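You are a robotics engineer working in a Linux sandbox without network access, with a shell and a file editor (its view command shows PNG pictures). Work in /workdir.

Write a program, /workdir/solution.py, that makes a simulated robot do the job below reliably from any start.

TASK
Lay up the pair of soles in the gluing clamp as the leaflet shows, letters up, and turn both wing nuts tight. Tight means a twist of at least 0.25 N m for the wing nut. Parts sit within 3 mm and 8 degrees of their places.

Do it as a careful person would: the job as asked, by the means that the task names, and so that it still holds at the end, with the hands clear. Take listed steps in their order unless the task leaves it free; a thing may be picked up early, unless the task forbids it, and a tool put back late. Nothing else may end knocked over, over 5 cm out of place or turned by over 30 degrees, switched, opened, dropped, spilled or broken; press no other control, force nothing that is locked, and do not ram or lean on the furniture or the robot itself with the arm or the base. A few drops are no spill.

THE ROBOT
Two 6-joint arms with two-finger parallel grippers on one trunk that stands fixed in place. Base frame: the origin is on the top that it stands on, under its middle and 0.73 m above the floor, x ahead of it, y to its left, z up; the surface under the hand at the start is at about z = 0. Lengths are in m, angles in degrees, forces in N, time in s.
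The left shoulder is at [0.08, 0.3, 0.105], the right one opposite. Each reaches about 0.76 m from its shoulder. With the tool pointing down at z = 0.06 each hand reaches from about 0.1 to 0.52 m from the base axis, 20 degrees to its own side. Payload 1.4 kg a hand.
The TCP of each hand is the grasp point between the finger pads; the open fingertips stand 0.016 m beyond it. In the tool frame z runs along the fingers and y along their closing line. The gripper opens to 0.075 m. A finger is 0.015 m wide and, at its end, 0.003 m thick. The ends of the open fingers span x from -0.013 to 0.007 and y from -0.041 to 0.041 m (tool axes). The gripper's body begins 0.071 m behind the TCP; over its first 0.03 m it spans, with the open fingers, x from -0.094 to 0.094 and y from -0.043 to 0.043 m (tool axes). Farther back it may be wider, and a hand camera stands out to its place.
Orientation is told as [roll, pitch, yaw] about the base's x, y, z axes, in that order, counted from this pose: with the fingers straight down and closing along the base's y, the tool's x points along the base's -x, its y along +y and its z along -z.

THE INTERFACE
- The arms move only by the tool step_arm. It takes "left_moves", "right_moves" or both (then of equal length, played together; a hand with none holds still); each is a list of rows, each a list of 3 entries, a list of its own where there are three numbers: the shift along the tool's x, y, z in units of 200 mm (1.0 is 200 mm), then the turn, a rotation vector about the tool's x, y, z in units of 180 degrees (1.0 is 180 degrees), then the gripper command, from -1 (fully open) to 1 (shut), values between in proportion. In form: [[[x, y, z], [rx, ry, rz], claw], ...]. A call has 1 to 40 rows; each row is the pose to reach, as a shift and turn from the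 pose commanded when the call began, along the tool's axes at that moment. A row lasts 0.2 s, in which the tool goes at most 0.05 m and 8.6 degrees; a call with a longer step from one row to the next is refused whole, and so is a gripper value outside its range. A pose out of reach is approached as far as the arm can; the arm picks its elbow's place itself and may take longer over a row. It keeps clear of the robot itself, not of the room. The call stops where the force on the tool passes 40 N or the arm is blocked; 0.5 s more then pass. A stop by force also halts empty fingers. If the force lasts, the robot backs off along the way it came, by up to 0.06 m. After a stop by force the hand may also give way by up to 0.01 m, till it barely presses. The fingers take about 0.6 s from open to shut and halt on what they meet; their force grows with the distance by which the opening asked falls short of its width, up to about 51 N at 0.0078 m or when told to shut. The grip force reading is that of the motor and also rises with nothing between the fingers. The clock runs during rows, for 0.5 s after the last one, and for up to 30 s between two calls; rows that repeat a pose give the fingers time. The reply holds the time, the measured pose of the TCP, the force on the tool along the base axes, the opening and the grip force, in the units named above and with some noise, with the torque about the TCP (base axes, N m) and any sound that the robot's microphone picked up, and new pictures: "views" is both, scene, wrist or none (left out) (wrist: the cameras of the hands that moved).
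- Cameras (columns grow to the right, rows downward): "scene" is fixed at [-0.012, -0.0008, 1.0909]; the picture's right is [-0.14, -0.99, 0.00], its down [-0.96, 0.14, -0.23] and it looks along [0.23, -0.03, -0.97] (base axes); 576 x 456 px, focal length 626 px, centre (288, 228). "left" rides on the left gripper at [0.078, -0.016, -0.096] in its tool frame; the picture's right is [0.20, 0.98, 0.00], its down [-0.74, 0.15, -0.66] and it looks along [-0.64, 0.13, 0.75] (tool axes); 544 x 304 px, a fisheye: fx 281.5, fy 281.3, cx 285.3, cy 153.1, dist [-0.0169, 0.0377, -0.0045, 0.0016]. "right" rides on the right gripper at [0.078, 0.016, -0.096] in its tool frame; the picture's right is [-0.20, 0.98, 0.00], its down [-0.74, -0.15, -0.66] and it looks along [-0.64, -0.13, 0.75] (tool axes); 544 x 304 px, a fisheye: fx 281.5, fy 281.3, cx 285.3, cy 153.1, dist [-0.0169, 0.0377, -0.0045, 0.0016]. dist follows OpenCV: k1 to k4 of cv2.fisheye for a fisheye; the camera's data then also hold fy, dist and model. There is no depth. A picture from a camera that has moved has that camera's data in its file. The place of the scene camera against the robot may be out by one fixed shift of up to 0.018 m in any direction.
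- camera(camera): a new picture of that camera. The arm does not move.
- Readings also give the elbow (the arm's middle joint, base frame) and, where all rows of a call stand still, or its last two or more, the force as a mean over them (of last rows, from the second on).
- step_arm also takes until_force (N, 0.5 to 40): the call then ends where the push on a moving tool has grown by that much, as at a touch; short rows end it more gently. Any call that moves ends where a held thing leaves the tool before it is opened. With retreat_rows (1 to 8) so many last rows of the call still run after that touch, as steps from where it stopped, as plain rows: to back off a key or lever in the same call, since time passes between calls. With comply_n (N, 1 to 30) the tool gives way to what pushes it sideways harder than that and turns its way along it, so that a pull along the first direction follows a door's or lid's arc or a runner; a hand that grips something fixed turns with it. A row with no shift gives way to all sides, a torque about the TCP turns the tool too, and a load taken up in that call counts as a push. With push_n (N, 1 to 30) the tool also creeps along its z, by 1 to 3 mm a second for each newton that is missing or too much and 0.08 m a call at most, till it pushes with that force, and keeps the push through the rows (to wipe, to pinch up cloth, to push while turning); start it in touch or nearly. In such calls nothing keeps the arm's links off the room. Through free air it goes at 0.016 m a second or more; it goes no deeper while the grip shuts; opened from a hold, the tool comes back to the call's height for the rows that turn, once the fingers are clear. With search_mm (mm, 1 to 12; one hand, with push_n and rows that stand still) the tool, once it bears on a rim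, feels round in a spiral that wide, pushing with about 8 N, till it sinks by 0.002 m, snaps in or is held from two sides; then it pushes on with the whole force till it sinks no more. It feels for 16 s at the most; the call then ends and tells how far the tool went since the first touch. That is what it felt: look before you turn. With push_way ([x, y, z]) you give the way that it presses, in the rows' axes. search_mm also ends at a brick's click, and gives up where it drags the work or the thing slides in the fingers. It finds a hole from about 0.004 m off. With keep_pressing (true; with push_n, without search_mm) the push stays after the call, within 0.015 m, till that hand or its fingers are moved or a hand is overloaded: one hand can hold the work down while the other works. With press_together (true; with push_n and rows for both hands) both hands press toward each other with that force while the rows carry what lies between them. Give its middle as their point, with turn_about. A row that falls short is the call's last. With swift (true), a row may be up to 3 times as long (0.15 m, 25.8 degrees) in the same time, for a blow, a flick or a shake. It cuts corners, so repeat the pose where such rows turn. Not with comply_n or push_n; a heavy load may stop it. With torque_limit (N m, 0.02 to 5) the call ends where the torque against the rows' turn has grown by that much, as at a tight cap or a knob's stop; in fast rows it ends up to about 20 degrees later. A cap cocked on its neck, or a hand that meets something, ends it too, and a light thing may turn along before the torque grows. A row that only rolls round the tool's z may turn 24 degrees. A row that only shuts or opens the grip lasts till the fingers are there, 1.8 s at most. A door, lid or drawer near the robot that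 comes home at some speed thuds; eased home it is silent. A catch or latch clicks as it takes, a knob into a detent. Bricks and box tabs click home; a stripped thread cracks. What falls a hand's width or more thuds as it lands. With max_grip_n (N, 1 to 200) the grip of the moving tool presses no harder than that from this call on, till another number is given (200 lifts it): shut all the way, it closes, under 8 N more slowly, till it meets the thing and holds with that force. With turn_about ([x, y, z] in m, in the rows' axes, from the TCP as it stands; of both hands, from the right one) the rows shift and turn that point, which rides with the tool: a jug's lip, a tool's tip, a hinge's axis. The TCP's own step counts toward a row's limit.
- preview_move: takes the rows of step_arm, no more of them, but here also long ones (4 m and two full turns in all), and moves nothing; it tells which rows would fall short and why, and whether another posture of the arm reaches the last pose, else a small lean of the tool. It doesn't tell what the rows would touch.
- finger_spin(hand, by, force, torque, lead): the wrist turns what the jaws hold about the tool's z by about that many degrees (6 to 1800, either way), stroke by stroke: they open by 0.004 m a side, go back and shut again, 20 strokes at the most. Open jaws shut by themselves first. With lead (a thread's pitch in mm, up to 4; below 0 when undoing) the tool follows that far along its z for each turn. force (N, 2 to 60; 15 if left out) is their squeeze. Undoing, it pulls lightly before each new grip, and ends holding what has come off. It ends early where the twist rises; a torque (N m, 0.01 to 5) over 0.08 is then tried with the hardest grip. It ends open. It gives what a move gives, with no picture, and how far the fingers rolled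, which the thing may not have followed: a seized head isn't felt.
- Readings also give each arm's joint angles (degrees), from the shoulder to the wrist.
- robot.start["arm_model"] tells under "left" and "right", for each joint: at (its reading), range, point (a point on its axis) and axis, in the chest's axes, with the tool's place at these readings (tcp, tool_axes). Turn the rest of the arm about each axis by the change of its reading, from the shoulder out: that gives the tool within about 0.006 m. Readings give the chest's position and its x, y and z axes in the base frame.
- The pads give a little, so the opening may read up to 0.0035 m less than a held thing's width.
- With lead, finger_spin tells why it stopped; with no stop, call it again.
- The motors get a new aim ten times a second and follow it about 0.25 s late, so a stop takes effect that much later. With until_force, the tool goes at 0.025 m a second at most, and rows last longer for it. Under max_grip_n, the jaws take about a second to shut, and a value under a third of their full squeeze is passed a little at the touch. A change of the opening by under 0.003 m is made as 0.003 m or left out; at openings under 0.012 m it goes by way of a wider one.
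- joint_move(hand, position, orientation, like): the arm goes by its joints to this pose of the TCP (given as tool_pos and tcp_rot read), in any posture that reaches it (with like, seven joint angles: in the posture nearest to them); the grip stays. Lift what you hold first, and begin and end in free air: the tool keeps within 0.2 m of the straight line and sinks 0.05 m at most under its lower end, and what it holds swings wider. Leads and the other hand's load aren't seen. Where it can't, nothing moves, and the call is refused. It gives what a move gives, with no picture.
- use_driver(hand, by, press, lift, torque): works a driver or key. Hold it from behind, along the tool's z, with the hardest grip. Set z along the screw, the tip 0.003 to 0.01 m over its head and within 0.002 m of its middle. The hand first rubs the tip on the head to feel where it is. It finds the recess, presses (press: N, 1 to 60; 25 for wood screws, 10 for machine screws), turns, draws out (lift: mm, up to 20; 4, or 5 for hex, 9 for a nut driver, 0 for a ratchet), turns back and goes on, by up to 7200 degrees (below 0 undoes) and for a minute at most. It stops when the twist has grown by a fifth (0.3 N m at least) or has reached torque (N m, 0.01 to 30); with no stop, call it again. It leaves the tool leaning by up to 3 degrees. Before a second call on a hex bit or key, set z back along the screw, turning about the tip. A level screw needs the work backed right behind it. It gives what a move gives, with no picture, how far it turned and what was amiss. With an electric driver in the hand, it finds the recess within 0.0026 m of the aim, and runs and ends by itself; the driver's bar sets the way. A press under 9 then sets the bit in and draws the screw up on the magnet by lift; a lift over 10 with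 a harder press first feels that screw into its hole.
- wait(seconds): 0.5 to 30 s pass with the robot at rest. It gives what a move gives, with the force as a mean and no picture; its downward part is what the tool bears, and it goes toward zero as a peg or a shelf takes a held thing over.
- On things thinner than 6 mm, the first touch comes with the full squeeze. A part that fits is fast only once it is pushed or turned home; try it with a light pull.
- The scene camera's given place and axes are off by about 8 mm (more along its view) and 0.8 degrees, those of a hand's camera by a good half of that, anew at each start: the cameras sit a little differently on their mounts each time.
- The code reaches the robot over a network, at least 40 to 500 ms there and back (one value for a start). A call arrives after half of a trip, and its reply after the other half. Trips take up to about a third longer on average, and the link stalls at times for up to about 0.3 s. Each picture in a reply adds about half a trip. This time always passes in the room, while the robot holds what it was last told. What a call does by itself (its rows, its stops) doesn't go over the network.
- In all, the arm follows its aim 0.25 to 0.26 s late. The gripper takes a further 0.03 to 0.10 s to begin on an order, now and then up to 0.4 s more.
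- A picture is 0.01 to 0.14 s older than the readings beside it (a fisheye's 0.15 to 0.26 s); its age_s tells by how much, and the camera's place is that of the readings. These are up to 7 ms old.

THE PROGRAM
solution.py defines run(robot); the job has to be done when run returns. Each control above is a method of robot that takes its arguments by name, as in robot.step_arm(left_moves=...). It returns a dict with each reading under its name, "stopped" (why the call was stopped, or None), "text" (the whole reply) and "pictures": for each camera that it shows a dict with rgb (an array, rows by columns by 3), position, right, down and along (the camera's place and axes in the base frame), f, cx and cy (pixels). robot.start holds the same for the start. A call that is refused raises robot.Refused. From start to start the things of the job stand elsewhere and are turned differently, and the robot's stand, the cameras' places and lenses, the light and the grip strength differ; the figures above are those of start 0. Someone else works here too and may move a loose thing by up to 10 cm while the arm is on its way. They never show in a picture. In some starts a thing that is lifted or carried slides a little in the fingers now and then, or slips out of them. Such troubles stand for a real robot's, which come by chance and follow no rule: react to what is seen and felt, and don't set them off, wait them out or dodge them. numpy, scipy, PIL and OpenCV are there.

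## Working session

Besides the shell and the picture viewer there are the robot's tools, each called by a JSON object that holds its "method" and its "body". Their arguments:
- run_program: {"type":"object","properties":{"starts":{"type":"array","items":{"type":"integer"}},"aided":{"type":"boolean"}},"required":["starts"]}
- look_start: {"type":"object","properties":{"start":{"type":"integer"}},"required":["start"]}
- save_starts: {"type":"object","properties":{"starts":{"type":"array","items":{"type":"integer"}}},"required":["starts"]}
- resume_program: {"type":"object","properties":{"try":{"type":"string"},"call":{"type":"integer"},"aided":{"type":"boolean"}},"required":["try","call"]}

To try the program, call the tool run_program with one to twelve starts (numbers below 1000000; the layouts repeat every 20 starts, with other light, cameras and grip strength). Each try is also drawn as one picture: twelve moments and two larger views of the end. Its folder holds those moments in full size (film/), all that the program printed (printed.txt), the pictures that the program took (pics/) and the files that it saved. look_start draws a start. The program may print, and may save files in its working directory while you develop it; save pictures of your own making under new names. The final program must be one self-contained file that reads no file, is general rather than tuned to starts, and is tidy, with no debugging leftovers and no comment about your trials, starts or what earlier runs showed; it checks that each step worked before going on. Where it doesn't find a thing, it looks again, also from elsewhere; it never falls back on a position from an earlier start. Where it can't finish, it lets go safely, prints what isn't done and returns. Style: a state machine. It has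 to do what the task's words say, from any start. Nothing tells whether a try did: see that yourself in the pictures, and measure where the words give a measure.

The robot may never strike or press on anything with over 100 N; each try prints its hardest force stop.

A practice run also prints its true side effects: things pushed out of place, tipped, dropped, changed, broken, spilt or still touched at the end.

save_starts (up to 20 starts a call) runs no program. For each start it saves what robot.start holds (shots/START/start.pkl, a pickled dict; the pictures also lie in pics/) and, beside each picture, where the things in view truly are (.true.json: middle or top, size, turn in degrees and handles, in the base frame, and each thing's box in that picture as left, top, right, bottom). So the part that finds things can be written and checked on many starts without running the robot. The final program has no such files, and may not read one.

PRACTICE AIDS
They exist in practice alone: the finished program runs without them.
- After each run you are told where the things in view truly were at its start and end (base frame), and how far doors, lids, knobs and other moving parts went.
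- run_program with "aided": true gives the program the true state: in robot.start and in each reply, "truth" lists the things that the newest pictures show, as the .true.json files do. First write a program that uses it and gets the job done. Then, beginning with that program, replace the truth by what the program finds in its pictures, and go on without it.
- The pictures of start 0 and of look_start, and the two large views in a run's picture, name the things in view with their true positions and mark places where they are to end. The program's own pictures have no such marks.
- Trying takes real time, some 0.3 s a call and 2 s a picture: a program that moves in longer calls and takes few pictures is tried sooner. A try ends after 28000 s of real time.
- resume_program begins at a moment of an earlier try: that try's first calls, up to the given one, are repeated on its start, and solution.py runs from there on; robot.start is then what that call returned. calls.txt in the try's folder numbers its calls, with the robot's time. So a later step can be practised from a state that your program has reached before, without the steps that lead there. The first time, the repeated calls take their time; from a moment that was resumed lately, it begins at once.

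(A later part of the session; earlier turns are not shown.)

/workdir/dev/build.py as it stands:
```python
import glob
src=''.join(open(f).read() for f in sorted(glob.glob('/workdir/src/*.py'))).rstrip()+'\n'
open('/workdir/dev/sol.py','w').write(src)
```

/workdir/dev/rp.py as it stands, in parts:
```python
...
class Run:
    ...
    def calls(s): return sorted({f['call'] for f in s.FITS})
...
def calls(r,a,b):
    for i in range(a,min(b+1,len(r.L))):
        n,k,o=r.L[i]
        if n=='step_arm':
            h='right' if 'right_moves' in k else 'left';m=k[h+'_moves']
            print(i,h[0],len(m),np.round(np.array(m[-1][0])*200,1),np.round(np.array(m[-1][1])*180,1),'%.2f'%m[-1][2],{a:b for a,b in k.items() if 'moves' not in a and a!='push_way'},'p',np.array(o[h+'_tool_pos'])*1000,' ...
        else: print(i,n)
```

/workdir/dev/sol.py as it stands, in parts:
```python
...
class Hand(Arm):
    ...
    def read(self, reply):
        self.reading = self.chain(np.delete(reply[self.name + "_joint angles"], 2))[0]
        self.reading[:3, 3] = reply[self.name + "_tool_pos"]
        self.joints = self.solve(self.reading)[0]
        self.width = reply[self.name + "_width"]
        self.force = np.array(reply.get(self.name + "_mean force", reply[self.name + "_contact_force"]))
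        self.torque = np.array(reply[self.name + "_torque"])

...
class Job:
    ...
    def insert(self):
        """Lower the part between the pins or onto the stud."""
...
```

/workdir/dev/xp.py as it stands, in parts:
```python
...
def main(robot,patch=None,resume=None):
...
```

```bash
cd /workdir; cat runs/042_start608/trace.txt; cd dev; OMP_NUM_THREADS=1 python3 -c "
from rp import *
r=Run('042_start608');calls(r,674,700)"
cd ..; cat > solution.py <<'E'
import os; os.environ['OMP_NUM_THREADS']=os.environ['OPENBLAS_NUM_THREADS']='1'
import sys; sys.path.insert(0,'/workdir/dev')
from xp import *
sol.HUB_GRIP=.0255
def run(robot): main(robot,None,('041_start608',558))
E
```

```text
[673] turned 132.75671272565558 width 0.0
[673] ## The fingers are off the nut's hub
[676]  fit bed q0.69 n544 d0.3mm 0.1deg
[678]  fit bed q0.68 n612 d1.1mm 0.2deg
[680] seek_hub -> tighten
[681] STOP stopped in row 21 (right hand): the torque grew by the amount asked; the commanded pose is now the measured one
[683] STOP stopped in row 18 (right hand): the torque grew by the amount asked; the commanded pose is now the measured one
[684] ## tighten 12 157 [-0.05 -0.26  0.79] [1.4 0.8 1.2]
[684] tighten -> release
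[686] release -> choose
[686] t=1426 wall 72
[686] choose -> finish
[688] ## The soles are laid up and both wing nuts are tight
[688] finish -> None
[688] wall 76s clock 1433.0 cpu 2
674 r 7 [ -0.1   0.6 -25. ] [-0. -0. -0.] 1.00 {} p [ 249.8 -115.9  128.1] F [-1.2, -0.3, -1.7] T [0.06, -0.02, 0.0] w 0.0 35.3 
675 r 2 [0. 0. 0.] [0. 0. 0.] -1.00 {'max_grip_n': 200} p [ 249.8 -116.3  128.7] F [1.2, 0.8, -0.3] T [-0.01, 0.02, -0.01] w 0.0749 0.0 
676 camera
677 r 7 [ 1.3 -1.9 31.3] [  1.2   0.5 -34.9] -1.00 {} p [ 248.8 -116.5   98. ] F [-1.5, -2.1, -1.3] T [0.01, -0.01, 0.0] w 0.0749 0.1 
678 camera
679 r 2 [0.9 1.  0.1] [-0.1  0.2 -0.1] -1.00 {} p [ 247.8 -115.7   97.9] F [2.1, 1.5, 0.4] T [0.06, -0.01, 0.01] w 0.0749 0.1 
680 r 2 [0. 0. 0.] [0. 0. 0.] 1.00 {'max_grip_n': 200} p [ 247.5 -115.    97.9] F [1.5, 0.5, 0.3] T [0.01, 0.04, 0.01] w 0.0157 51.2 
681 r 37 [-1.5  1.8 -0. ] [ 0.1  0.1 59.9] 1.00 {'torque_limit': 0.5} p [ 248.6 -113.7   97.9] F [-0.9, -0.4, -0.2] T [-0.14, -0.01, 0.11] w 0.015 50.9 stopped in row 21 (right hand): the torque grew by the amount asked; the commanded pose is now the measured one
682 r 2 [-0.1  0.1 -0. ] [ 0.1 -0.   5. ] 1.00 {} p [ 248.5 -114.    98. ] F [-0.3, 4.9, 0.2] T [-0.36, -0.27, 0.64] w 0.015 51.2 
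683 r 24 [-0.9  0.6  0. ] [ 0.3 -0.5 42.5] 1.00 {'torque_limit': 0.5} p [ 248.5 -111.7   99.6] F [-0.7, 0.7, -1.2] T [0.03, -0.02, 0.21] w 0.015 50.9 stopped in row 18 (right hand): the torque grew by the amount asked; the commanded pose is now the measured one
684 r 2 [-0.2  0.3 -0. ] [ 0.  -0.2  5. ] 1.00 {} p [ 248.4 -111.9   99.7] F [1.4, 0.8, 1.2] T [-0.05, -0.26, 0.79] w 0.015 51.1 
685 r 2 [0. 0. 0.] [0. 0. 0.] -0.60 {'max_grip_n': 200} p [ 249.5 -111.8   99.6] F [-0.8, 0.7, -0.9] T [0.07, 0.0, 0.01] w 0.0598 0.1 
686 r 5 [ -0.7   1.6 -30. ] [ 0.2 -0.2  1.8] -0.60 {} p [ 251.2 -113.2  128.8] F [-2.2, -0.3, -1.1] T [0.03, -0.01, 0.0] w 0.0598 0.0 
687 l 4 [ 0.5 -0.2  1.3] [-0.   0.6  0.3] -0.68 {} p [262.4 477.8 143.6] F [0.4, 0.4, 0.7] T [-0.03, 0.01, 0.02] w 0.0626 0.1 
688 r 21 [-297.2 -199.2  -14.4] [  1.8   1.2 -53. ] -0.60 {} p [ 254.  -472.3  141.2] F [-1.3, 2.2, -1.0] T [0.01, -0.02, 0.0] w 0.0598 0.0 
```

{"method": "resume_program", "body": {"try": "041_start608", "call": 558}}

```text
start 608: the program ran to its end; ended at 1419 s after 130 calls; force stops 0; side effects: none; picture: runs/043_start608/film.png
truly, at the start (base frame, m): steel clamp bed middle [0.293, -0.116, 0.049], turned -90.0 degrees; black left outsole middle [0.291, 0.058, 0.021], turned -3.0 degrees; white left midsole middle [0.291, -0.292, 0.022], turned 2.0 degrees; pink left footbed middle [0.291, 0.156, 0.021], turned -2.0 degrees; left wooden pressure pad middle [0.452, 0.212, 0.019], turned 90.0 degrees; black right outsole middle [0.291, -0.485, 0.021], turned 3.0 degrees; white right midsole middle [0.291, 0.257, 0.022], turned -2.0 degrees; pink right footbed middle [0.291, -0.387, 0.021], turned 2.0 degrees; right wooden pressure pad middle [0.455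, -0.466, 0.019], turned -101.0 degrees; red clamp bar middle [0.48, -0.011, 0.015], turned -90.0 degrees; white nylon washer middle [0.417, -0.049, 0.014], turned 40.0 degrees; red clamp bar middle [0.48, -0.221, 0.015], turned -90.0 degrees; white nylon washer middle [0.409, -0.115, 0.014], turned 83.0 degrees; wing nut middle [0.431, 0.004, 0.022], turned -90.0 degrees; wing nut middle [0.421, -0.281, 0.019], turned -50.0 degrees; teal work board middle [0.343, -0.116, 0.009], turned -90.0 degrees
truly, at the end (base frame, m): steel clamp bed middle [0.293, -0.116, 0.049], turned -90.0 degrees; black left outsole middle [0.292, -0.064, 0.022], turned 1.0 degrees; white left midsole middle [0.292, -0.065, 0.03], turned -1.0 degrees; pink left footbed middle [0.294, -0.065, 0.039], turned 0.0 degrees; left wooden pressure pad middle [0.294, -0.064, 0.052], turned -1.0 degrees; black right outsole middle [0.291, -0.168, 0.022], turned -1.0 degrees; white right midsole middle [0.292, -0.168, 0.03], turned -1.0 degrees; pink right footbed middle [0.292, -0.167, 0.039], turned 0.0 degrees; right wooden pressure pad middle [0.293, -0.167, 0.052], turned 0.0 degrees; red clamp bar middle [0.335, -0.116, 0.062], turned -90.0 degrees; white nylon washer middle [0.251, -0.115, 0.071], turned 67.0 degrees; red clamp bar middle [0.251, -0.116, 0.062], turned 89.0 degrees; white nylon washer middle [0.335, -0.116, 0.071], turned 64.0 degrees; wing nut middle [0.335, -0.116, 0.087], turned -78.0 degrees; wing nut middle [0.251, -0.116, 0.087], turned 171.0 degrees; teal work board middle [0.343, -0.116, 0.009], turned -90.0 degrees
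[673] The fingers are off the nut's hub
[688] The soles are laid up and both wing nuts are tight
```

```bash
cd /workdir; tail -32 runs/043_start608/trace.txt | cut -c1-150; cd dev; OMP_NUM_THREADS=1 python3 -c "
from rp import *
r=Run('043_start608');calls(r,662,700)"
cd ..; sed -i 's/HUB_GRIP=.0255/HUB_GRIP=.0135/' solution.py
```

```text
[621] ## stroke 3 180 z -2.2 [0.06 0.01 0.03] [2.4 1.1 1. ]
[626] ## stroke 4 180 z -3.1 [-0.02 -0.05 -0.01] [-0.2 -3.2 -0.5]
[631] ## stroke 5 180 z -2.9 [ 0.05 -0.07  0.07] [-2.2 -1.6 -0.1]
[634]  fit bed q0.65 n476 d2.1mm 0.3deg
[637] ## stroke 6 179 z -3.0 [-0.12 -0.01  0.06] [ 2.5  3.1 -0.1]
[642] ## stroke 7 180 z -4.9 [-0.12  0.05  0.1 ] [2.  0.6 1.1]
[647] ## stroke 8 180 z -5.1 [ 0.01 -0.05  0.06] [2.5 1.7 0.1]
[650]  fit bed q0.65 n463 d2.0mm 0.2deg
[653] ## stroke 9 180 z -5.6 [ 0.09 -0.05  0.03] [-1.5 -1.8  0.1]
[658] ## stroke 10 179 z -6.5 [-0.02  0.03  0.06] [ 3.7  2.8 -0.6]
[663] ## stroke 11 180 z -7.5 [-0.17  0.15  0.09] [3.1 2.7 0.3]
[666]  fit bed q0.64 n466 d2.2mm 0.3deg
[670] STOP stopped in row 7 (right hand): the torque grew by the amount asked; the commanded pose is now the measured one
[670] run_down -> tighten
[671] STOP stopped in row 25 (right hand): the torque grew by the amount asked; the commanded pose is now the measured one
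[673] STOP stopped in row 36 (right hand): the held thing left the tool; the commanded pose is now the measured one
[673] ## tighten 12 139 [ 0.    0.   -0.01] [ 1.3 -0.4  5.6]
[673] tighten -> seek_hub
[673] ## The fingers are off the nut's hub
[676]  fit bed q0.72 n537 d1.2mm 0.4deg
[678]  fit bed q0.71 n604 d1.0mm 0.2deg
[680] seek_hub -> tighten
[681] STOP stopped in row 25 (right hand): the torque grew by the amount asked; the commanded pose is now the measured one
[683] STOP stopped in row 9 (right hand): the torque grew by the amount asked; the commanded pose is now the measured one
[684] ## tighten 12 150 [ 0.02 -0.11  0.92] [3.3 1.3 1.6]
[684] tighten -> release
[686] release -> choose
[686] t=1412 wall 622
[686] choose -> finish
[688] ## The soles are laid up and both wing nuts are tight
[688] finish -> None
[688] wall 625s clock 1419.0 cpu 6
662 r 2 [0. 0. 0.] [0. 0. 0.] 1.00 {'max_grip_n': 200} p [ 250.9 -117.8  101.3] F [-1.9, -2.4, 0.3] T [0.14, -0.05, -0.02] w 0.0147 50.8 
663 r 25 [-5.1  1.   0.5] [ -0.5  -0.3 179.9] 1.00 {'torque_limit': 0.25} p [ 250.9 -113.1  100.7] F [3.1, 2.7, 0.3] T [-0.17, 0.15, 0.09] w 0.0147 50.4 
664 r 2 [0. 0. 0.] [0. 0. 0.] -0.60 {'max_grip_n': 200} p [ 251.3 -113.2  100.5] F [1.2, 0.6, 0.9] T [-0.01, 0.03, -0.01] w 0.0605 0.1 
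665 r 25 [-4.5 -1.5 -0.9] [   0.4    1.  -179.8] -0.60 {} p [ 247.6 -117.7  102.2] F [2.4, 2.1, 0.6] T [0.03, -0.01, 0.03] w 0.0605 0.1 
666 camera
667 r 2 [ 0.3 -2.6 -0.2] [ 0.6 -0.  -0.1] -0.60 {} p [ 250.  -118.4  103. ] F [1.4, 0.7, 0.1] T [-0.05, 0.03, 0.01] w 0.0605 0.0 
668 r 2 [-0.1 -0.4  0.4] [ 0.1 -0.   0. ] -0.60 {} p [ 250.3 -118.   102.5] F [-0.1, 0.4, 1.3] T [0.01, 0.03, 0.02] w 0.0605 0.0 
669 r 2 [0. 0. 0.] [0. 0. 0.] 1.00 {'max_grip_n': 200} p [ 250.9 -118.2  101.8] F [-0.8, -2.1, 0.5] T [0.01, -0.09, 0.01] w 0.0147 51.0 
670 r 26 [-5.4 -1.   0.4] [   0.1    0.5 -180. ] 1.00 {'torque_limit': 0.25} p [ 249.2 -117.2  101.4] F [0.3, 1.2, 0.7] T [-0.03, -0.05, -0.1] w 0.0147 50.9 stopped in row 7 (right hand): the torque grew by the amount asked; the commanded pose is now the measured one
671 r 37 [-0.8  1.4  0.1] [-0.  -0.2 60. ] 1.00 {'torque_limit': 0.5} p [ 248.4 -116.8  101.1] F [-2.3, -1.1, -0.4] T [0.03, -0.11, -0.02] w 0.0147 51.0 stopped in row 25 (right hand): the torque grew by the amount asked; the commanded pose is now the measured one
672 r 2 [ 0.   0.1 -0. ] [-0.  -0.1  5. ] 1.00 {} p [ 248.5 -117.1  101.1] F [-3.5, -2.0, -0.6] T [0.29, -0.31, 0.37] w 0.0147 50.4 
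673 r 36 [-0.5  1.4  0.1] [ 0.  -0.6 58.2] 1.00 {'torque_limit': 0.5} p [ 249.7 -114.4  104.7] F [1.3, -0.4, 5.6] T [0.0, 0.0, -0.01] w 0.0 36.6 stopped in row 36 (right hand): the held thing left the tool; the commanded pose is now the measured one
674 r 7 [ -0.1   0.8 -25. ] [-0. -0. -0.] 1.00 {} p [ 249.2 -114.4  128.6] F [-0.4, -0.4, -1.4] T [0.04, -0.02, -0.02] w 0.0 37.1 
675 r 2 [0. 0. 0.] [0. 0. 0.] -1.00 {'max_grip_n': 200} p [ 249.5 -114.6  129.1] F [0.7, -0.2, 1.1] T [0.02, -0.01, 0.02] w 0.0749 0.0 
676 camera
677 r 6 [ 1.6 -3.1 29.4] [  1.2   0.7 -34.7] -1.00 {} p [ 247.1 -115.9   99.8] F [-0.9, -1.6, -0.5] T [-0.02, -0.05, -0.01] w 0.0749 0.1 
678 camera
679 r 2 [0.6 0.6 0.3] [ 0.1  0.2 -0.3] -1.00 {} p [ 246.7 -115.4   99.9] F [-2.1, -1.9, 0.3] T [-0.01, -0.01, 0.0] w 0.0749 0.2 
680 r 2 [0. 0. 0.] [0. 0. 0.] 1.00 {'max_grip_n': 200} p [ 245.9 -114.4   99.9] F [-1.3, -2.4, -0.6] T [0.1, 0.02, 0.04] w 0.0154 51.1 
681 r 37 [-2.3  3.  -0.1] [-0.  -0.1 59.8] 1.00 {'torque_limit': 0.5} p [ 246.2 -111.7  100. ] F [-0.5, -1.4, 0.0] T [0.02, 0.0, 0.13] w 0.0147 50.9 stopped in row 25 (right hand): the torque grew by the amount asked; the commanded pose is now the measured one
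682 r 2 [-0.1  0.4 -0. ] [-0.  -0.1  5. ] 1.00 {} p [ 246.4 -112.1  100.1] F [-1.0, -0.8, 0.7] T [0.16, -0.1, 0.55] w 0.0147 50.5 
683 r 20 [-1.3  1.9 -0. ] [-0.2 -0.6 30.3] 1.00 {'torque_limit': 0.5} p [ 247.7 -112.6  100. ] F [0.1, 0.0, -0.1] T [0.03, 0.05, 0.5] w 0.015 51.0 stopped in row 9 (right hand): the torque grew by the amount asked; the commanded pose is now the measured one
684 r 2 [-0.1  0.3 -0. ] [ 0.  -0.2  5. ] 1.00 {} p [ 247.7 -112.8  100.1] F [3.3, 1.3, 1.6] T [0.02, -0.11, 0.92] w 0.0154 50.8 
685 r 2 [0. 0. 0.] [0. 0. 0.] -0.60 {'max_grip_n': 200} p [ 248.1 -112.5  100. ] F [2.4, 2.7, 2.1] T [0.04, -0.01, -0.02] w 0.0598 0.1 
686 r 5 [ -0.4   1.2 -30. ] [0.5 0.1 2.6] -0.60 {} p [ 247.7 -112.7  128.9] F [-1.0, 0.7, -1.0] T [0.0, -0.01, 0.03] w 0.0598 0.0 
687 l 4 [ 0.4 -0.4  1.2] [-0.   0.6  0.3] -0.68 {} p [261.  477.3 142.4] F [1.7, -0.2, 1.4] T [0.0, -0.01, -0.01] w 0.0626 0.1 
688 r 20 [-272.2 -232.   -14. ] [  1.4   0.5 -46. ] -0.60 {} p [ 250.2 -467.2  142.2] F [-1.5, 1.5, -1.6] T [-0.04, -0.02, -0.01] w 0.0598 0.0 
```

{"method": "resume_program", "body": {"try": "041_start608", "call": 558}}

```text
start 608: the program ran to its end; ended at 1513 s after 170 calls; force stops 0; side effects: none; picture: runs/044_start608/film.png
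truly, at the start (base frame, m): steel clamp bed middle [0.293, -0.116, 0.049], turned -90.0 degrees; black left outsole middle [0.291, 0.058, 0.021], turned -3.0 degrees; white left midsole middle [0.291, -0.292, 0.022], turned 2.0 degrees; pink left footbed middle [0.291, 0.156, 0.021], turned -2.0 degrees; left wooden pressure pad middle [0.452, 0.212, 0.019], turned 90.0 degrees; black right outsole middle [0.291, -0.485, 0.021], turned 3.0 degrees; white right midsole middle [0.291, 0.257, 0.022], turned -2.0 degrees; pink right footbed middle [0.291, -0.387, 0.021], turned 2.0 degrees; right wooden pressure pad middle [0.455, -0.466, 0.019], turned -101.0 degrees; red clamp bar middle [0.48, -0.011, 0.015], turned -90.0 degrees; white nylon washer middle [0.417, -0.049, 0.014], turned 40.0 degrees; red clamp bar middle [0.48, -0.221, 0.015], turned -90.0 degrees; white nylon washer middle [0.409, -0.115, 0.014], turned 83.0 degrees; wing nut middle [0.431, 0.004, 0.022], turned -90.0 degrees; wing nut middle [0.421, -0.281, 0.019], turned -50.0 degrees; teal work board middle [0.343, -0.116, 0.009], turned -90.0 degrees
truly, at the end (base frame, m): steel clamp bed middle [0.293, -0.117, 0.049], turned -90.0 degrees; black left outsole middle [0.292, -0.064, 0.022], turned 1.0 degrees; white left midsole middle [0.292, -0.065, 0.03], turned -1.0 degrees; pink left footbed middle [0.294, -0.065, 0.039], turned 0.0 degrees; left wooden pressure pad middle [0.294, -0.064, 0.052], turned -1.0 degrees; black right outsole middle [0.291, -0.169, 0.021], turned -1.0 degrees; white right midsole middle [0.292, -0.168, 0.03], turned 0.0 degrees; pink right footbed middle [0.292, -0.168, 0.039], turned 0.0 degrees; right wooden pressure pad middle [0.293, -0.167, 0.052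], turned -1.0 degrees; red clamp bar middle [0.335, -0.116, 0.062], turned -90.0 degrees; white nylon washer middle [0.251, -0.115, 0.071], turned 74.0 degrees; red clamp bar middle [0.251, -0.116, 0.062], turned 89.0 degrees; white nylon washer middle [0.335, -0.117, 0.071], turned 63.0 degrees; wing nut middle [0.335, -0.117, 0.087], turned -77.0 degrees; wing nut middle [0.251, -0.116, 0.087], turned 157.0 degrees; teal work board middle [0.343, -0.116, 0.009], turned -90.0 degrees
[670] The fingers are off the nut's hub
[686] The fingers are off the nut's hub
[728] The soles are laid up and both wing nuts are tight
```

```bash
cd /workdir; tail -42 runs/044_start608/trace.txt | cut -c1-150; cd dev; OMP_NUM_THREADS=1 python3 -c "
from rp import *
r=Run('044_start608');calls(r,660,730)" | cut -c1-200
```

```text
[625] start_thread -> run_down
[626] ## stroke 0 179 z 8.7 [ 0.   -0.11  0.05] [ 0.9 -1.1  6.9]
[631] ## stroke 1 180 z -3.3 [-0.18  0.18  0.06] [ 1.4 -0.3  5.1]
[636] ## stroke 2 180 z -2.6 [-0.08  0.1   0.08] [ 3.7  2.6 -0.6]
[639]  fit bed q0.65 n455 d2.1mm 0.4deg
[642] ## stroke 3 180 z -1.9 [-0.12  0.08  0.02] [ 0.5  0.3 -0.3]
[647] ## stroke 4 180 z -2.7 [-0.46  0.39  0.12] [ 5.2  5.1 -0.1]
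[653] ## stroke 5 180 z -3.0 [0.06 0.17 0.1 ] [ 0.7  0.2 -4.4]
[656]  fit bed q0.59 n451 d2.1mm 0.3deg
[660] ## stroke 6 180 z -3.0 [-0.23  0.38  0.05] [3.1 2.4 1. ]
[665] ## stroke 7 180 z -3.2 [-0.27  0.32  0.12] [ 4.   3.1 -1.6]
[670] regrip -> seek_hub
[670] ## The fingers are off the nut's hub
[672]  fit bed q0.63 n430 d2.2mm 0.3deg
[675] seek_hub -> run_down
[676] ## stroke 8 180 z -4.4 [-0.14  0.19  0.07] [3.4 1.6 1.5]
[679]  fit bed q0.62 n428 d2.2mm 0.2deg
[682] ## stroke 9 179 z -5.1 [-0.09 -0.13  0.04] [1.  2.2 0.2]
[686] regrip -> seek_hub
[686] ## The fingers are off the nut's hub
[688]  fit bed q0.67 n421 d2.1mm 0.3deg
[691] seek_hub -> run_down
[692] ## stroke 10 180 z -5.9 [-0.07  0.01  0.07] [2.8 1.2 0.4]
[698] ## stroke 11 180 z -7.3 [-0.25 -0.1   0.1 ] [2.3 2.  2.5]
[701]  fit bed q0.65 n423 d2.2mm 0.3deg
[705] ## stroke 12 179 z -7.3 [ 0.04 -0.06  0.11] [ 3.1  1.5 -0.7]
[710] STOP stopped in row 23 (right hand): the torque grew by the amount asked; the commanded pose is now the measured one
[710] run_down -> tighten
[712] ## tighten 13 175 [-0.21  0.04  0.3 ] [2.8 3.4 1.7]
[712] tighten -> regrip
[712] ## stroke 13 175 z -7.1 [-0.21  0.04  0.3 ] [2.8 3.4 1.7]
[716] regrip -> tighten
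[721] STOP stopped in row 14 (right hand): the torque grew by the amount asked; the commanded pose is now the measured one
[723] STOP stopped in row 4 (right hand): the torque grew by the amount asked; the commanded pose is now the measured one
[724] ## tighten 14 150 [-0.79  0.92  1.04] [6.5 3.9 3.3]
[724] tighten -> release
[726] release -> choose
[726] t=1506 wall 871
[726] choose -> finish
[728] ## The soles are laid up and both wing nuts are tight
[728] finish -> None
[728] wall 874s clock 1513.0 cpu 6
660 r 25 [-5.1 -0.1 -0.6] [ -1.8  -0.7 180. ] 1.00 {'torque_limit': 0.25} p [ 251.4 -112.3   93.6] F [3.1, 2.4, 1.0] T [-0.23, 0.38, 0.05] w 0.015 51.2 
661 r 2 [0. 0. 0.] [0. 0. 0.] -0.60 {'max_grip_n': 200} p [ 251.4 -112.4   93.3] F [-0.6, 0.2, -0.2] T [0.0, -0.01, 0.01] w 0.0598 0.1 
662 r 26 [-4.9 -0.9  1.4] [ -1.9  -0.7 180. ] -0.60 {} p [ 252.4 -117.6   93. ] F [0.7, 0.1, 0.8] T [-0.03, -0.01, -0.02] w 0.0598 0.0 
663 r 2 [-0.1  0.6  0.3] [-0.   0.1 -0. ] -0.60 {} p [ 252.3 -117.6   93. ] F [1.1, -0.3, 1.1] T [0.05, -0.02, -0.05] w 0.0598 0.1 
664 r 2 [0. 0. 0.] [0. 0. 0.] 1.00 {'max_grip_n': 200} p [ 252.  -118.7   93.7] F [-0.5, 0.7, 1.8] T [0.09, -0.29, 0.03] w 0.0164 51.4 
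665 r 25 [-7.2  2.4 -0.7] [ -2.2   0.2 179.9] 1.00 {'torque_limit': 0.25} p [ 249.3 -110.9   93.1] F [4.0, 3.1, -1.6] T [-0.27, 0.32, 0.12] w 0.0164 51.1 
666 r 2 [0. 0. 0.] [0. 0. 0.] -0.60 {'max_grip_n': 200} p [ 249.2 -110.6   93.1] F [0.9, -0.5, -0.1] T [0.04, 0.0, 0.0] w 0.0598 0.1 
667 r 25 [-7.1  0.5  1.6] [   2.5    0.6 -179.7] -0.60 {} p [ 248.7 -117.6   91.7] F [1.1, 1.2, 1.3] T [0.0, 0.05, -0.02] w 0.0598 0.0 
668 r 2 [ 0.4 -0.7  0.1] [ 0.1  0.  -0. ] -0.60 {} p [ 249.  -117.8   91.6] F [-1.4, 0.4, -0.6] T [-0.02, 0.04, 0.0] w 0.0598 0.0 
669 r 2 [ 0.2 -0.6  0. ] [ 0.1 -0.  -0. ] -0.60 {} p [ 249.6 -118.2   91.5] F [-0.8, -0.6, 0.1] T [0.01, 0.0, -0.01] w 0.0598 0.1 
670 r 2 [0. 0. 0.] [0. 0. 0.] 1.00 {'max_grip_n': 200} p [ 250.5 -117.8   91.4] F [2.3, 1.3, 0.9] T [0.03, 0.02, 0.06] w 0.0192 51.3 
671 r 2 [0. 0. 0.] [0. 0. 0.] -1.00 {'max_grip_n': 200} p [ 250.7 -117.7   91.7] F [-0.2, -0.8, -0.6] T [0.07, -0.05, -0.01] w 0.0749 0.0 
672 camera
673 r 21 [-3.2  1.  -2.5] [ -1.6  -0.4 145.2] -1.00 {} p [ 247.3 -115.6   94.5] F [-1.9, -1.6, -1.2] T [0.01, -0.01, 0.06] w 0.0749 0.0 
674 r 2 [1.  0.3 0.3] [ 0.  -0.  -0.1] -1.00 {} p [ 247.2 -114.9   94.2] F [-0.7, -0.3, 0.1] T [-0.03, 0.02, 0.01] w 0.0749 0.0 
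675 r 2 [0. 0. 0.] [0. 0. 0.] 1.00 {'max_grip_n': 200} p [ 248.7 -112.9   94.4] F [-1.4, -0.6, 0.5] T [0.07, 0.02, -0.04] w 0.015 50.4 
676 r 6 [-1.2  3.1 -0.4] [-0.7 -0.3 35. ] 1.00 {'torque_limit': 0.25} p [ 250.8 -111.8   94.2] F [3.4, 1.6, 1.5] T [-0.14, 0.19, 0.07] w 0.015 50.9 
677 r 2 [0. 0. 0.] [0. 0. 0.] -0.60 {'max_grip_n': 200} p [ 250.5 -112.2   94.1] F [1.6, 0.9, 0.4] T [-0.01, 0.02, 0.04] w 0.0598 0.2 
678 r 26 [-5.6 -1.   1. ] [   1.9    1.2 -180. ] -0.60 {} p [ 251.1 -118.9   92.9] F [2.6, 1.8, 0.7] T [-0.02, 0.04, -0.01] w 0.0598 0.1 
679 camera
680 r 2 [-0.6 -1.7 -0.6] [ 0.3 -0.1 -0.1] -0.60 {} p [ 252.4 -117.7   93.3] F [0.5, 0.4, 0.3] T [0.03, 0.0, -0.03] w 0.0598 0.0 
681 r 2 [0. 0. 0.] [0. 0. 0.] 1.00 {'max_grip_n': 200} p [ 250.9 -118.6   93.5] F [1.2, 1.3, 1.1] T [-0.11, 0.25, -0.05] w 0.0161 51.6 
682 r 25 [-6.3 -0.6  0.1] [ -2.3  -0.5 180. ] 1.00 {'torque_limit': 0.25} p [ 251.1 -111.1   93.4] F [1.0, 2.2, 0.2] T [-0.09, -0.13, 0.04] w 0.015 50.7 
683 r 2 [0. 0. 0.] [0. 0. 0.] -0.60 {'max_grip_n': 200} p [ 250.4 -111.8   92.9] F [1.6, 1.3, 1.8] T [0.0, -0.03, 0.03] w 0.0598 0.0 
684 r 25 [-6.  -1.1  0.5] [   2.3    0.5 -179.7] -0.60 {} p [ 251.2 -117.6   92.5] F [1.3, 2.0, 0.7] T [0.02, 0.02, -0.02] w 0.0598 0.0 
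685 r 2 [0.1 0.2 0.1] [-0.1  0.  -0.2] -0.60 {} p [ 251.6 -117.9   92.4] F [-1.1, -0.9, 0.1] T [0.0, 0.03, 0.02] w 0.0598 0.1 
686 r 2 [0. 0. 0.] [0. 0. 0.] 1.00 {'max_grip_n': 200} p [ 251.6 -117.9   92.4] F [0.5, 0.5, 0.5] T [-0.03, -0.01, 0.04] w 0.0192 51.4 
687 r 2 [0. 0. 0.] [0. 0. 0.] -1.00 {'max_grip_n': 200} p [ 251.6 -118.    92.4] F [0.6, 0.2, 0.3] T [0.0, -0.02, 0.0] w 0.0749 0.0 
688 camera
689 r 21 [-3.5  1.7 -2.2] [ -1.6  -0.2 145.3] -1.00 {} p [ 249.9 -114.5   94.8] F [1.0, 1.4, -0.2] T [0.0, 0.01, 0.01] w 0.0749 0.1 
690 r 2 [ 1.3 -0.5  0.2] [ 0.   0.  -0.1] -1.00 {} p [ 247.8 -114.7   94.5] F [1.5, 0.3, 1.2] T [-0.04, 0.05, 0.06] w 0.0749 0.1 
691 r 2 [0. 0. 0.] [0. 0. 0.] 1.00 {'max_grip_n': 200} p [ 250.7 -114.1   94.5] F [1.9, -0.1, -0.3] T [0.01, 0.15, 0.06] w 0.0154 50.6 
692 r 6 [-2.   1.4 -0.1] [-0.1 -0.5 34.7] 1.00 {'torque_limit': 0.25} p [ 251.6 -114.7   94.5] F [2.8, 1.2, 0.4] T [-0.07, 0.01, 0.07] w 0.015 50.6 
693 r 2 [0. 0. 0.] [0. 0. 0.] -0.60 {'max_grip_n': 200} p [ 251.1 -115.1   94.4] F [-0.3, -1.5, -0.3] T [0.03, -0.03, -0.05] w 0.0598 0.1 
694 r 25 [-3.  -0.9  0.6] [   1.1    0.5 -179.9] -0.60 {} p [ 251.7 -117.3   95.3] F [1.3, 1.8, 0.8] T [0.02, -0.02, -0.06] w 0.0598 0.1 
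695 r 2 [0.1 0.4 0.5] [ 0.1  0.1 -0.2] -0.60 {} p [ 250.9 -117.    95.3] F [1.5, 2.0, 0.8] T [0.01, 0.03, -0.03] w 0.0598 0.1 
696 r 2 [0.3 0.  0.5] [ 0.1  0.  -0.1] -0.60 {} p [ 250.2 -118.5   94.2] F [2.9, 2.5, 1.8] T [0.0, 0.03, -0.05] w 0.0598 0.0 
697 r 2 [0. 0. 0.] [0. 0. 0.] 1.00 {'max_grip_n': 200} p [ 250.9 -118.2   93.8] F [0.8, 0.2, 0.5] T [0.03, 0.0, 0.04] w 0.0154 50.8 
698 r 26 [-5.7  1.1  0.3] [   2.3    0.  -180. ] 1.00 {'torque_limit': 0.25} p [ 250.7 -112.3   92.9] F [2.3, 2.0, 2.5] T [-0.25, -0.1, 0.1] w 0.015 50.8 
699 r 2 [0. 0. 0.] [0. 0. 0.] -0.60 {'max_grip_n': 200} p [ 248.8 -113.7   92.5] F [1.2, 1.1, 0.3] T [0.02, -0.04, 0.02] w 0.0602 0.1 
700 r 25 [-5.4  0.2 -0.7] [   2.4    0.6 -179.8] -0.60 {} p [ 249.1 -117.9   94.1] F [2.2, 2.0, 0.5] T [0.02, 0.01, 0.01] w 0.0602 0.1 
701 camera
702 r 2 [-0.1 -2.1 -0.7] [ 0.4 -0.1  0. ] -0.60 {} p [ 250.7 -118.    94. ] F [-0.6, -1.9, -0.8] T [-0.03, 0.03, -0.02] w 0.0602 0.0 
703 r 2 [-0.  -0.5 -0.1] [ 0.2 -0.  -0.1] -0.60 {} p [ 251.4 -117.9   93.9] F [-0.2, -0.1, 0.4] T [0.01, 0.04, 0.02] w 0.0602 0.2 
704 r 2 [0. 0. 0.] [0. 0. 0.] 1.00 {'max_grip_n': 200} p [ 251.3 -117.7   93.9] F [0.6, 0.8, 0.4] T [0.01, 0.08, 0.05] w 0.015 51.4 
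705 r 25 [-5.3  0.5  0.4] [ -2.3  -0.3 180. ] 1.00 {'torque_limit': 0.25} p [ 250.8 -112.1   93.2] F [3.1, 1.5, -0.7] T [0.04, -0.06, 0.11] w 0.015 51.0 
706 r 2 [0. 0. 0.] [0. 0. 0.] -0.60 {'max_grip_n': 200} p [ 249.6 -112.6   94.1] F [0.2, 0.6, -0.7] T [-0.02, -0.02, -0.02] w 0.0598 0.0 
707 r 25 [-5.4 -0.2 -0.2] [   2.2    0.5 -179.8] -0.60 {} p [ 250.7 -118.2   94.7] F [1.9, 1.4, -0.1] T [-0.02, 0.0, -0.04] w 0.0598 0.0 
708 r 2 [0.  0.  0.4] [ 0.   0.1 -0.1] -0.60 {} p [ 250.6 -118.5   93.6] F [1.7, 0.6, 0.9] T [0.02, 0.02, -0.03] w 0.0598 0.1 
709 r 2 [0. 0. 0.] [0. 0. 0.] 1.00 {'max_grip_n': 200} p [ 251.1 -118.5   93.6] F [-1.1, -1.2, 0.1] T [0.09, -0.01, 0.02] w 0.015 50.8 
710 r 25 [-6.3  1.2  0.3] [ -2.1   0.2 179.9] 1.00 {'torque_limit': 0.25} p [ 249.4 -111.6   92.9] F [-2.6, -0.3, 0.2] T [0.11, -0.1, -0.14] w 0.015 51.3 stopped in row 23 (right hand): the torque gre
711 r 7 [-0.6  0.7 -0. ] [-0.1 -0.2 11.9] 1.00 {'torque_limit': 0.5} p [ 250.2 -111.6   93. ] F [2.1, 3.3, 1.3] T [-0.18, -0.01, 0.18] w 0.015 51.1 
712 r 2 [-0.2  0.3 -0.1] [-0.4 -0.   3.5] 1.00 {} p [ 250.6 -111.5   93.1] F [2.8, 3.4, 1.7] T [-0.21, 0.04, 0.3] w 0.015 51.1 
713 r 2 [0. 0. 0.] [0. 0. 0.] -0.60 {'max_grip_n': 200} p [ 250.6 -111.7   93.6] F [-0.4, 0.6, 0.1] T [0.01, -0.03, 0.01] w 0.0598 0.0 
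714 r 25 [-6.1 -2.  -0.5] [   2.1    2.4 -176.5] -0.60 {} p [ 250.6 -118.8   92.9] F [-1.9, -1.3, -1.6] T [-0.04, -0.05, -0.01] w 0.0598 0.1 
715 r 2 [-0.1 -0.1 -0.2] [ 0.1 -0.1 -0.2] -0.60 {} p [ 250.7 -118.7   92.9] F [0.6, 0.5, 0.3] T [-0.02, 0.01, 0.0] w 0.0598 0.0 
716 r 2 [0. 0. 0.] [0. 0. 0.] 1.00 {'max_grip_n': 200} p [ 250.9 -118.5   93.6] F [0.4, 1.1, 0.0] T [0.03, -0.16, 0.07] w 0.0154 51.6 
717 r 37 [-0.5  3.5 -0.2] [-0.8 -0.1 60.2] 1.00 {'torque_limit': 0.5} p [ 250.1 -116.5   92.9] F [-2.5, 2.1, 0.1] T [-0.35, -0.26, 0.42] w 0.015 51.1 
718 r 2 [-1.3 -0.2  0.2] [-0.1 -0.3  4.1] 1.00 {} p [ 250.2 -116.3   92.8] F [-4.5, 0.0, 0.4] T [0.02, -0.41, 0.46] w 0.015 50.7 
719 r 36 [ 1.  -0.   0.3] [-0.2 -0.2 59.1] 1.00 {'torque_limit': 0.5} p [ 250.4 -116.1   92.7] F [-1.8, 3.0, 0.1] T [-0.42, -0.24, 0.58] w 0.0154 50.8 
720 r 2 [-0.5  0.8 -0.1] [-0.3 -0.3  3.9] 1.00 {} p [ 250.5 -116.    92.7] F [-0.4, 4.0, 0.1] T [-0.52, -0.02, 0.52] w 0.0154 50.9 
721 r 29 [-0.  -0.8  0.1] [ 0.1 -0.9 48.6] 1.00 {'torque_limit': 0.5} p [ 251.5 -115.    92.7] F [-0.5, 1.8, 0.2] T [-0.44, 0.25, 0.26] w 0.0154 50.7 stopped in row 14 (right hand): the torque grew by
722 r 2 [-0.2 -0.1 -0. ] [ 0.  -0.2  5. ] 1.00 {} p [ 251.5 -115.3   92.6] F [0.4, 1.7, 0.0] T [-0.47, 0.5, 0.54] w 0.0154 51.1 
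723 r 16 [-0.8 -0.8  0.1] [ 0.1 -1.1 25.9] 1.00 {'torque_limit': 0.5} p [ 251.4 -114.8   92.7] F [1.4, 1.1, -0.4] T [-0.44, 0.54, 0.34] w 0.0157 50.8 stopped in row 4 (right hand): the torque grew by 
724 r 2 [-0.2 -0.1 -0. ] [ 0.  -0.3  5. ] 1.00 {} p [ 251.1 -115.    92.9] F [6.5, 3.9, 3.3] T [-0.79, 0.92, 1.04] w 0.0157 51.3 
725 r 2 [0. 0. 0.] [0. 0. 0.] -0.60 {'max_grip_n': 200} p [ 251.2 -114.5   93.1] F [-1.6, -0.7, -0.2] T [0.01, -0.02, 0.03] w 0.0598 0.0 
726 r 5 [ -0.1   1.8 -30.2] [0.1 0.  1.5] -0.60 {} p [ 251.5 -114.7  123.6] F [0.8, -0.3, -1.7] T [0.01, -0.03, 0.04] w 0.0598 0.1 
727 l 4 [ 0.4 -0.5  1.2] [-0.1  0.6  0.3] -0.68 {} p [262.1 477.4 143.7] F [-0.3, -0.3, 0.9] T [-0.06, 0.01, 0.01] w 0.0626 0.1 
728 r 21 [-267.7 -234.1  -25.7] [  2.8   1.4 -45.7] -0.60 {} p [ 255.1 -471.6  141.3] F [-1.1, 1.5, -1.3] T [-0.02, 0.01, 0.01] w 0.0598 0.1 
```

```bash
cd /workdir; python3 dev/build.py; cp dev/sol.py solution.py; cp solution.py bak/solution_045.py; cp -r src bak/src_1230_2345; awk 'length>120' solution.py; python3 -m pyflakes solution.py 2>&1 | head; python3 -c "import ast;ast.parse(open('solution.py').read())"; grep -n -E "open\(|pickle|/workdir|truth" solution.py; head -24 solution.py
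```

```text
python3.13: No module named pyflakes
"""Lay up a pair of soles in the gluing clamp and tighten both wing nuts.

The hand cameras see everything. Known shapes of the parts are matched to the
pictures, and one Kalman filter keeps the parts' poses together with the
errors of the arms and of the camera mounts. A state machine takes the parts
in the leaflet's order and checks each step before it goes on.
Lengths are in metres and angles in degrees.
"""
import itertools

import cv2
import numpy as np
from scipy.interpolate import CubicSpline
from scipy.ndimage import gaussian_filter1d
from scipy.spatial.transform import Rotation

MM = 1e-3
RAD = np.pi / 180


# ---------------------------------------------------------------- frames

def turn(axis, degrees):
    """A 4 x 4 turn about axis 0, 1 or 2."""
```

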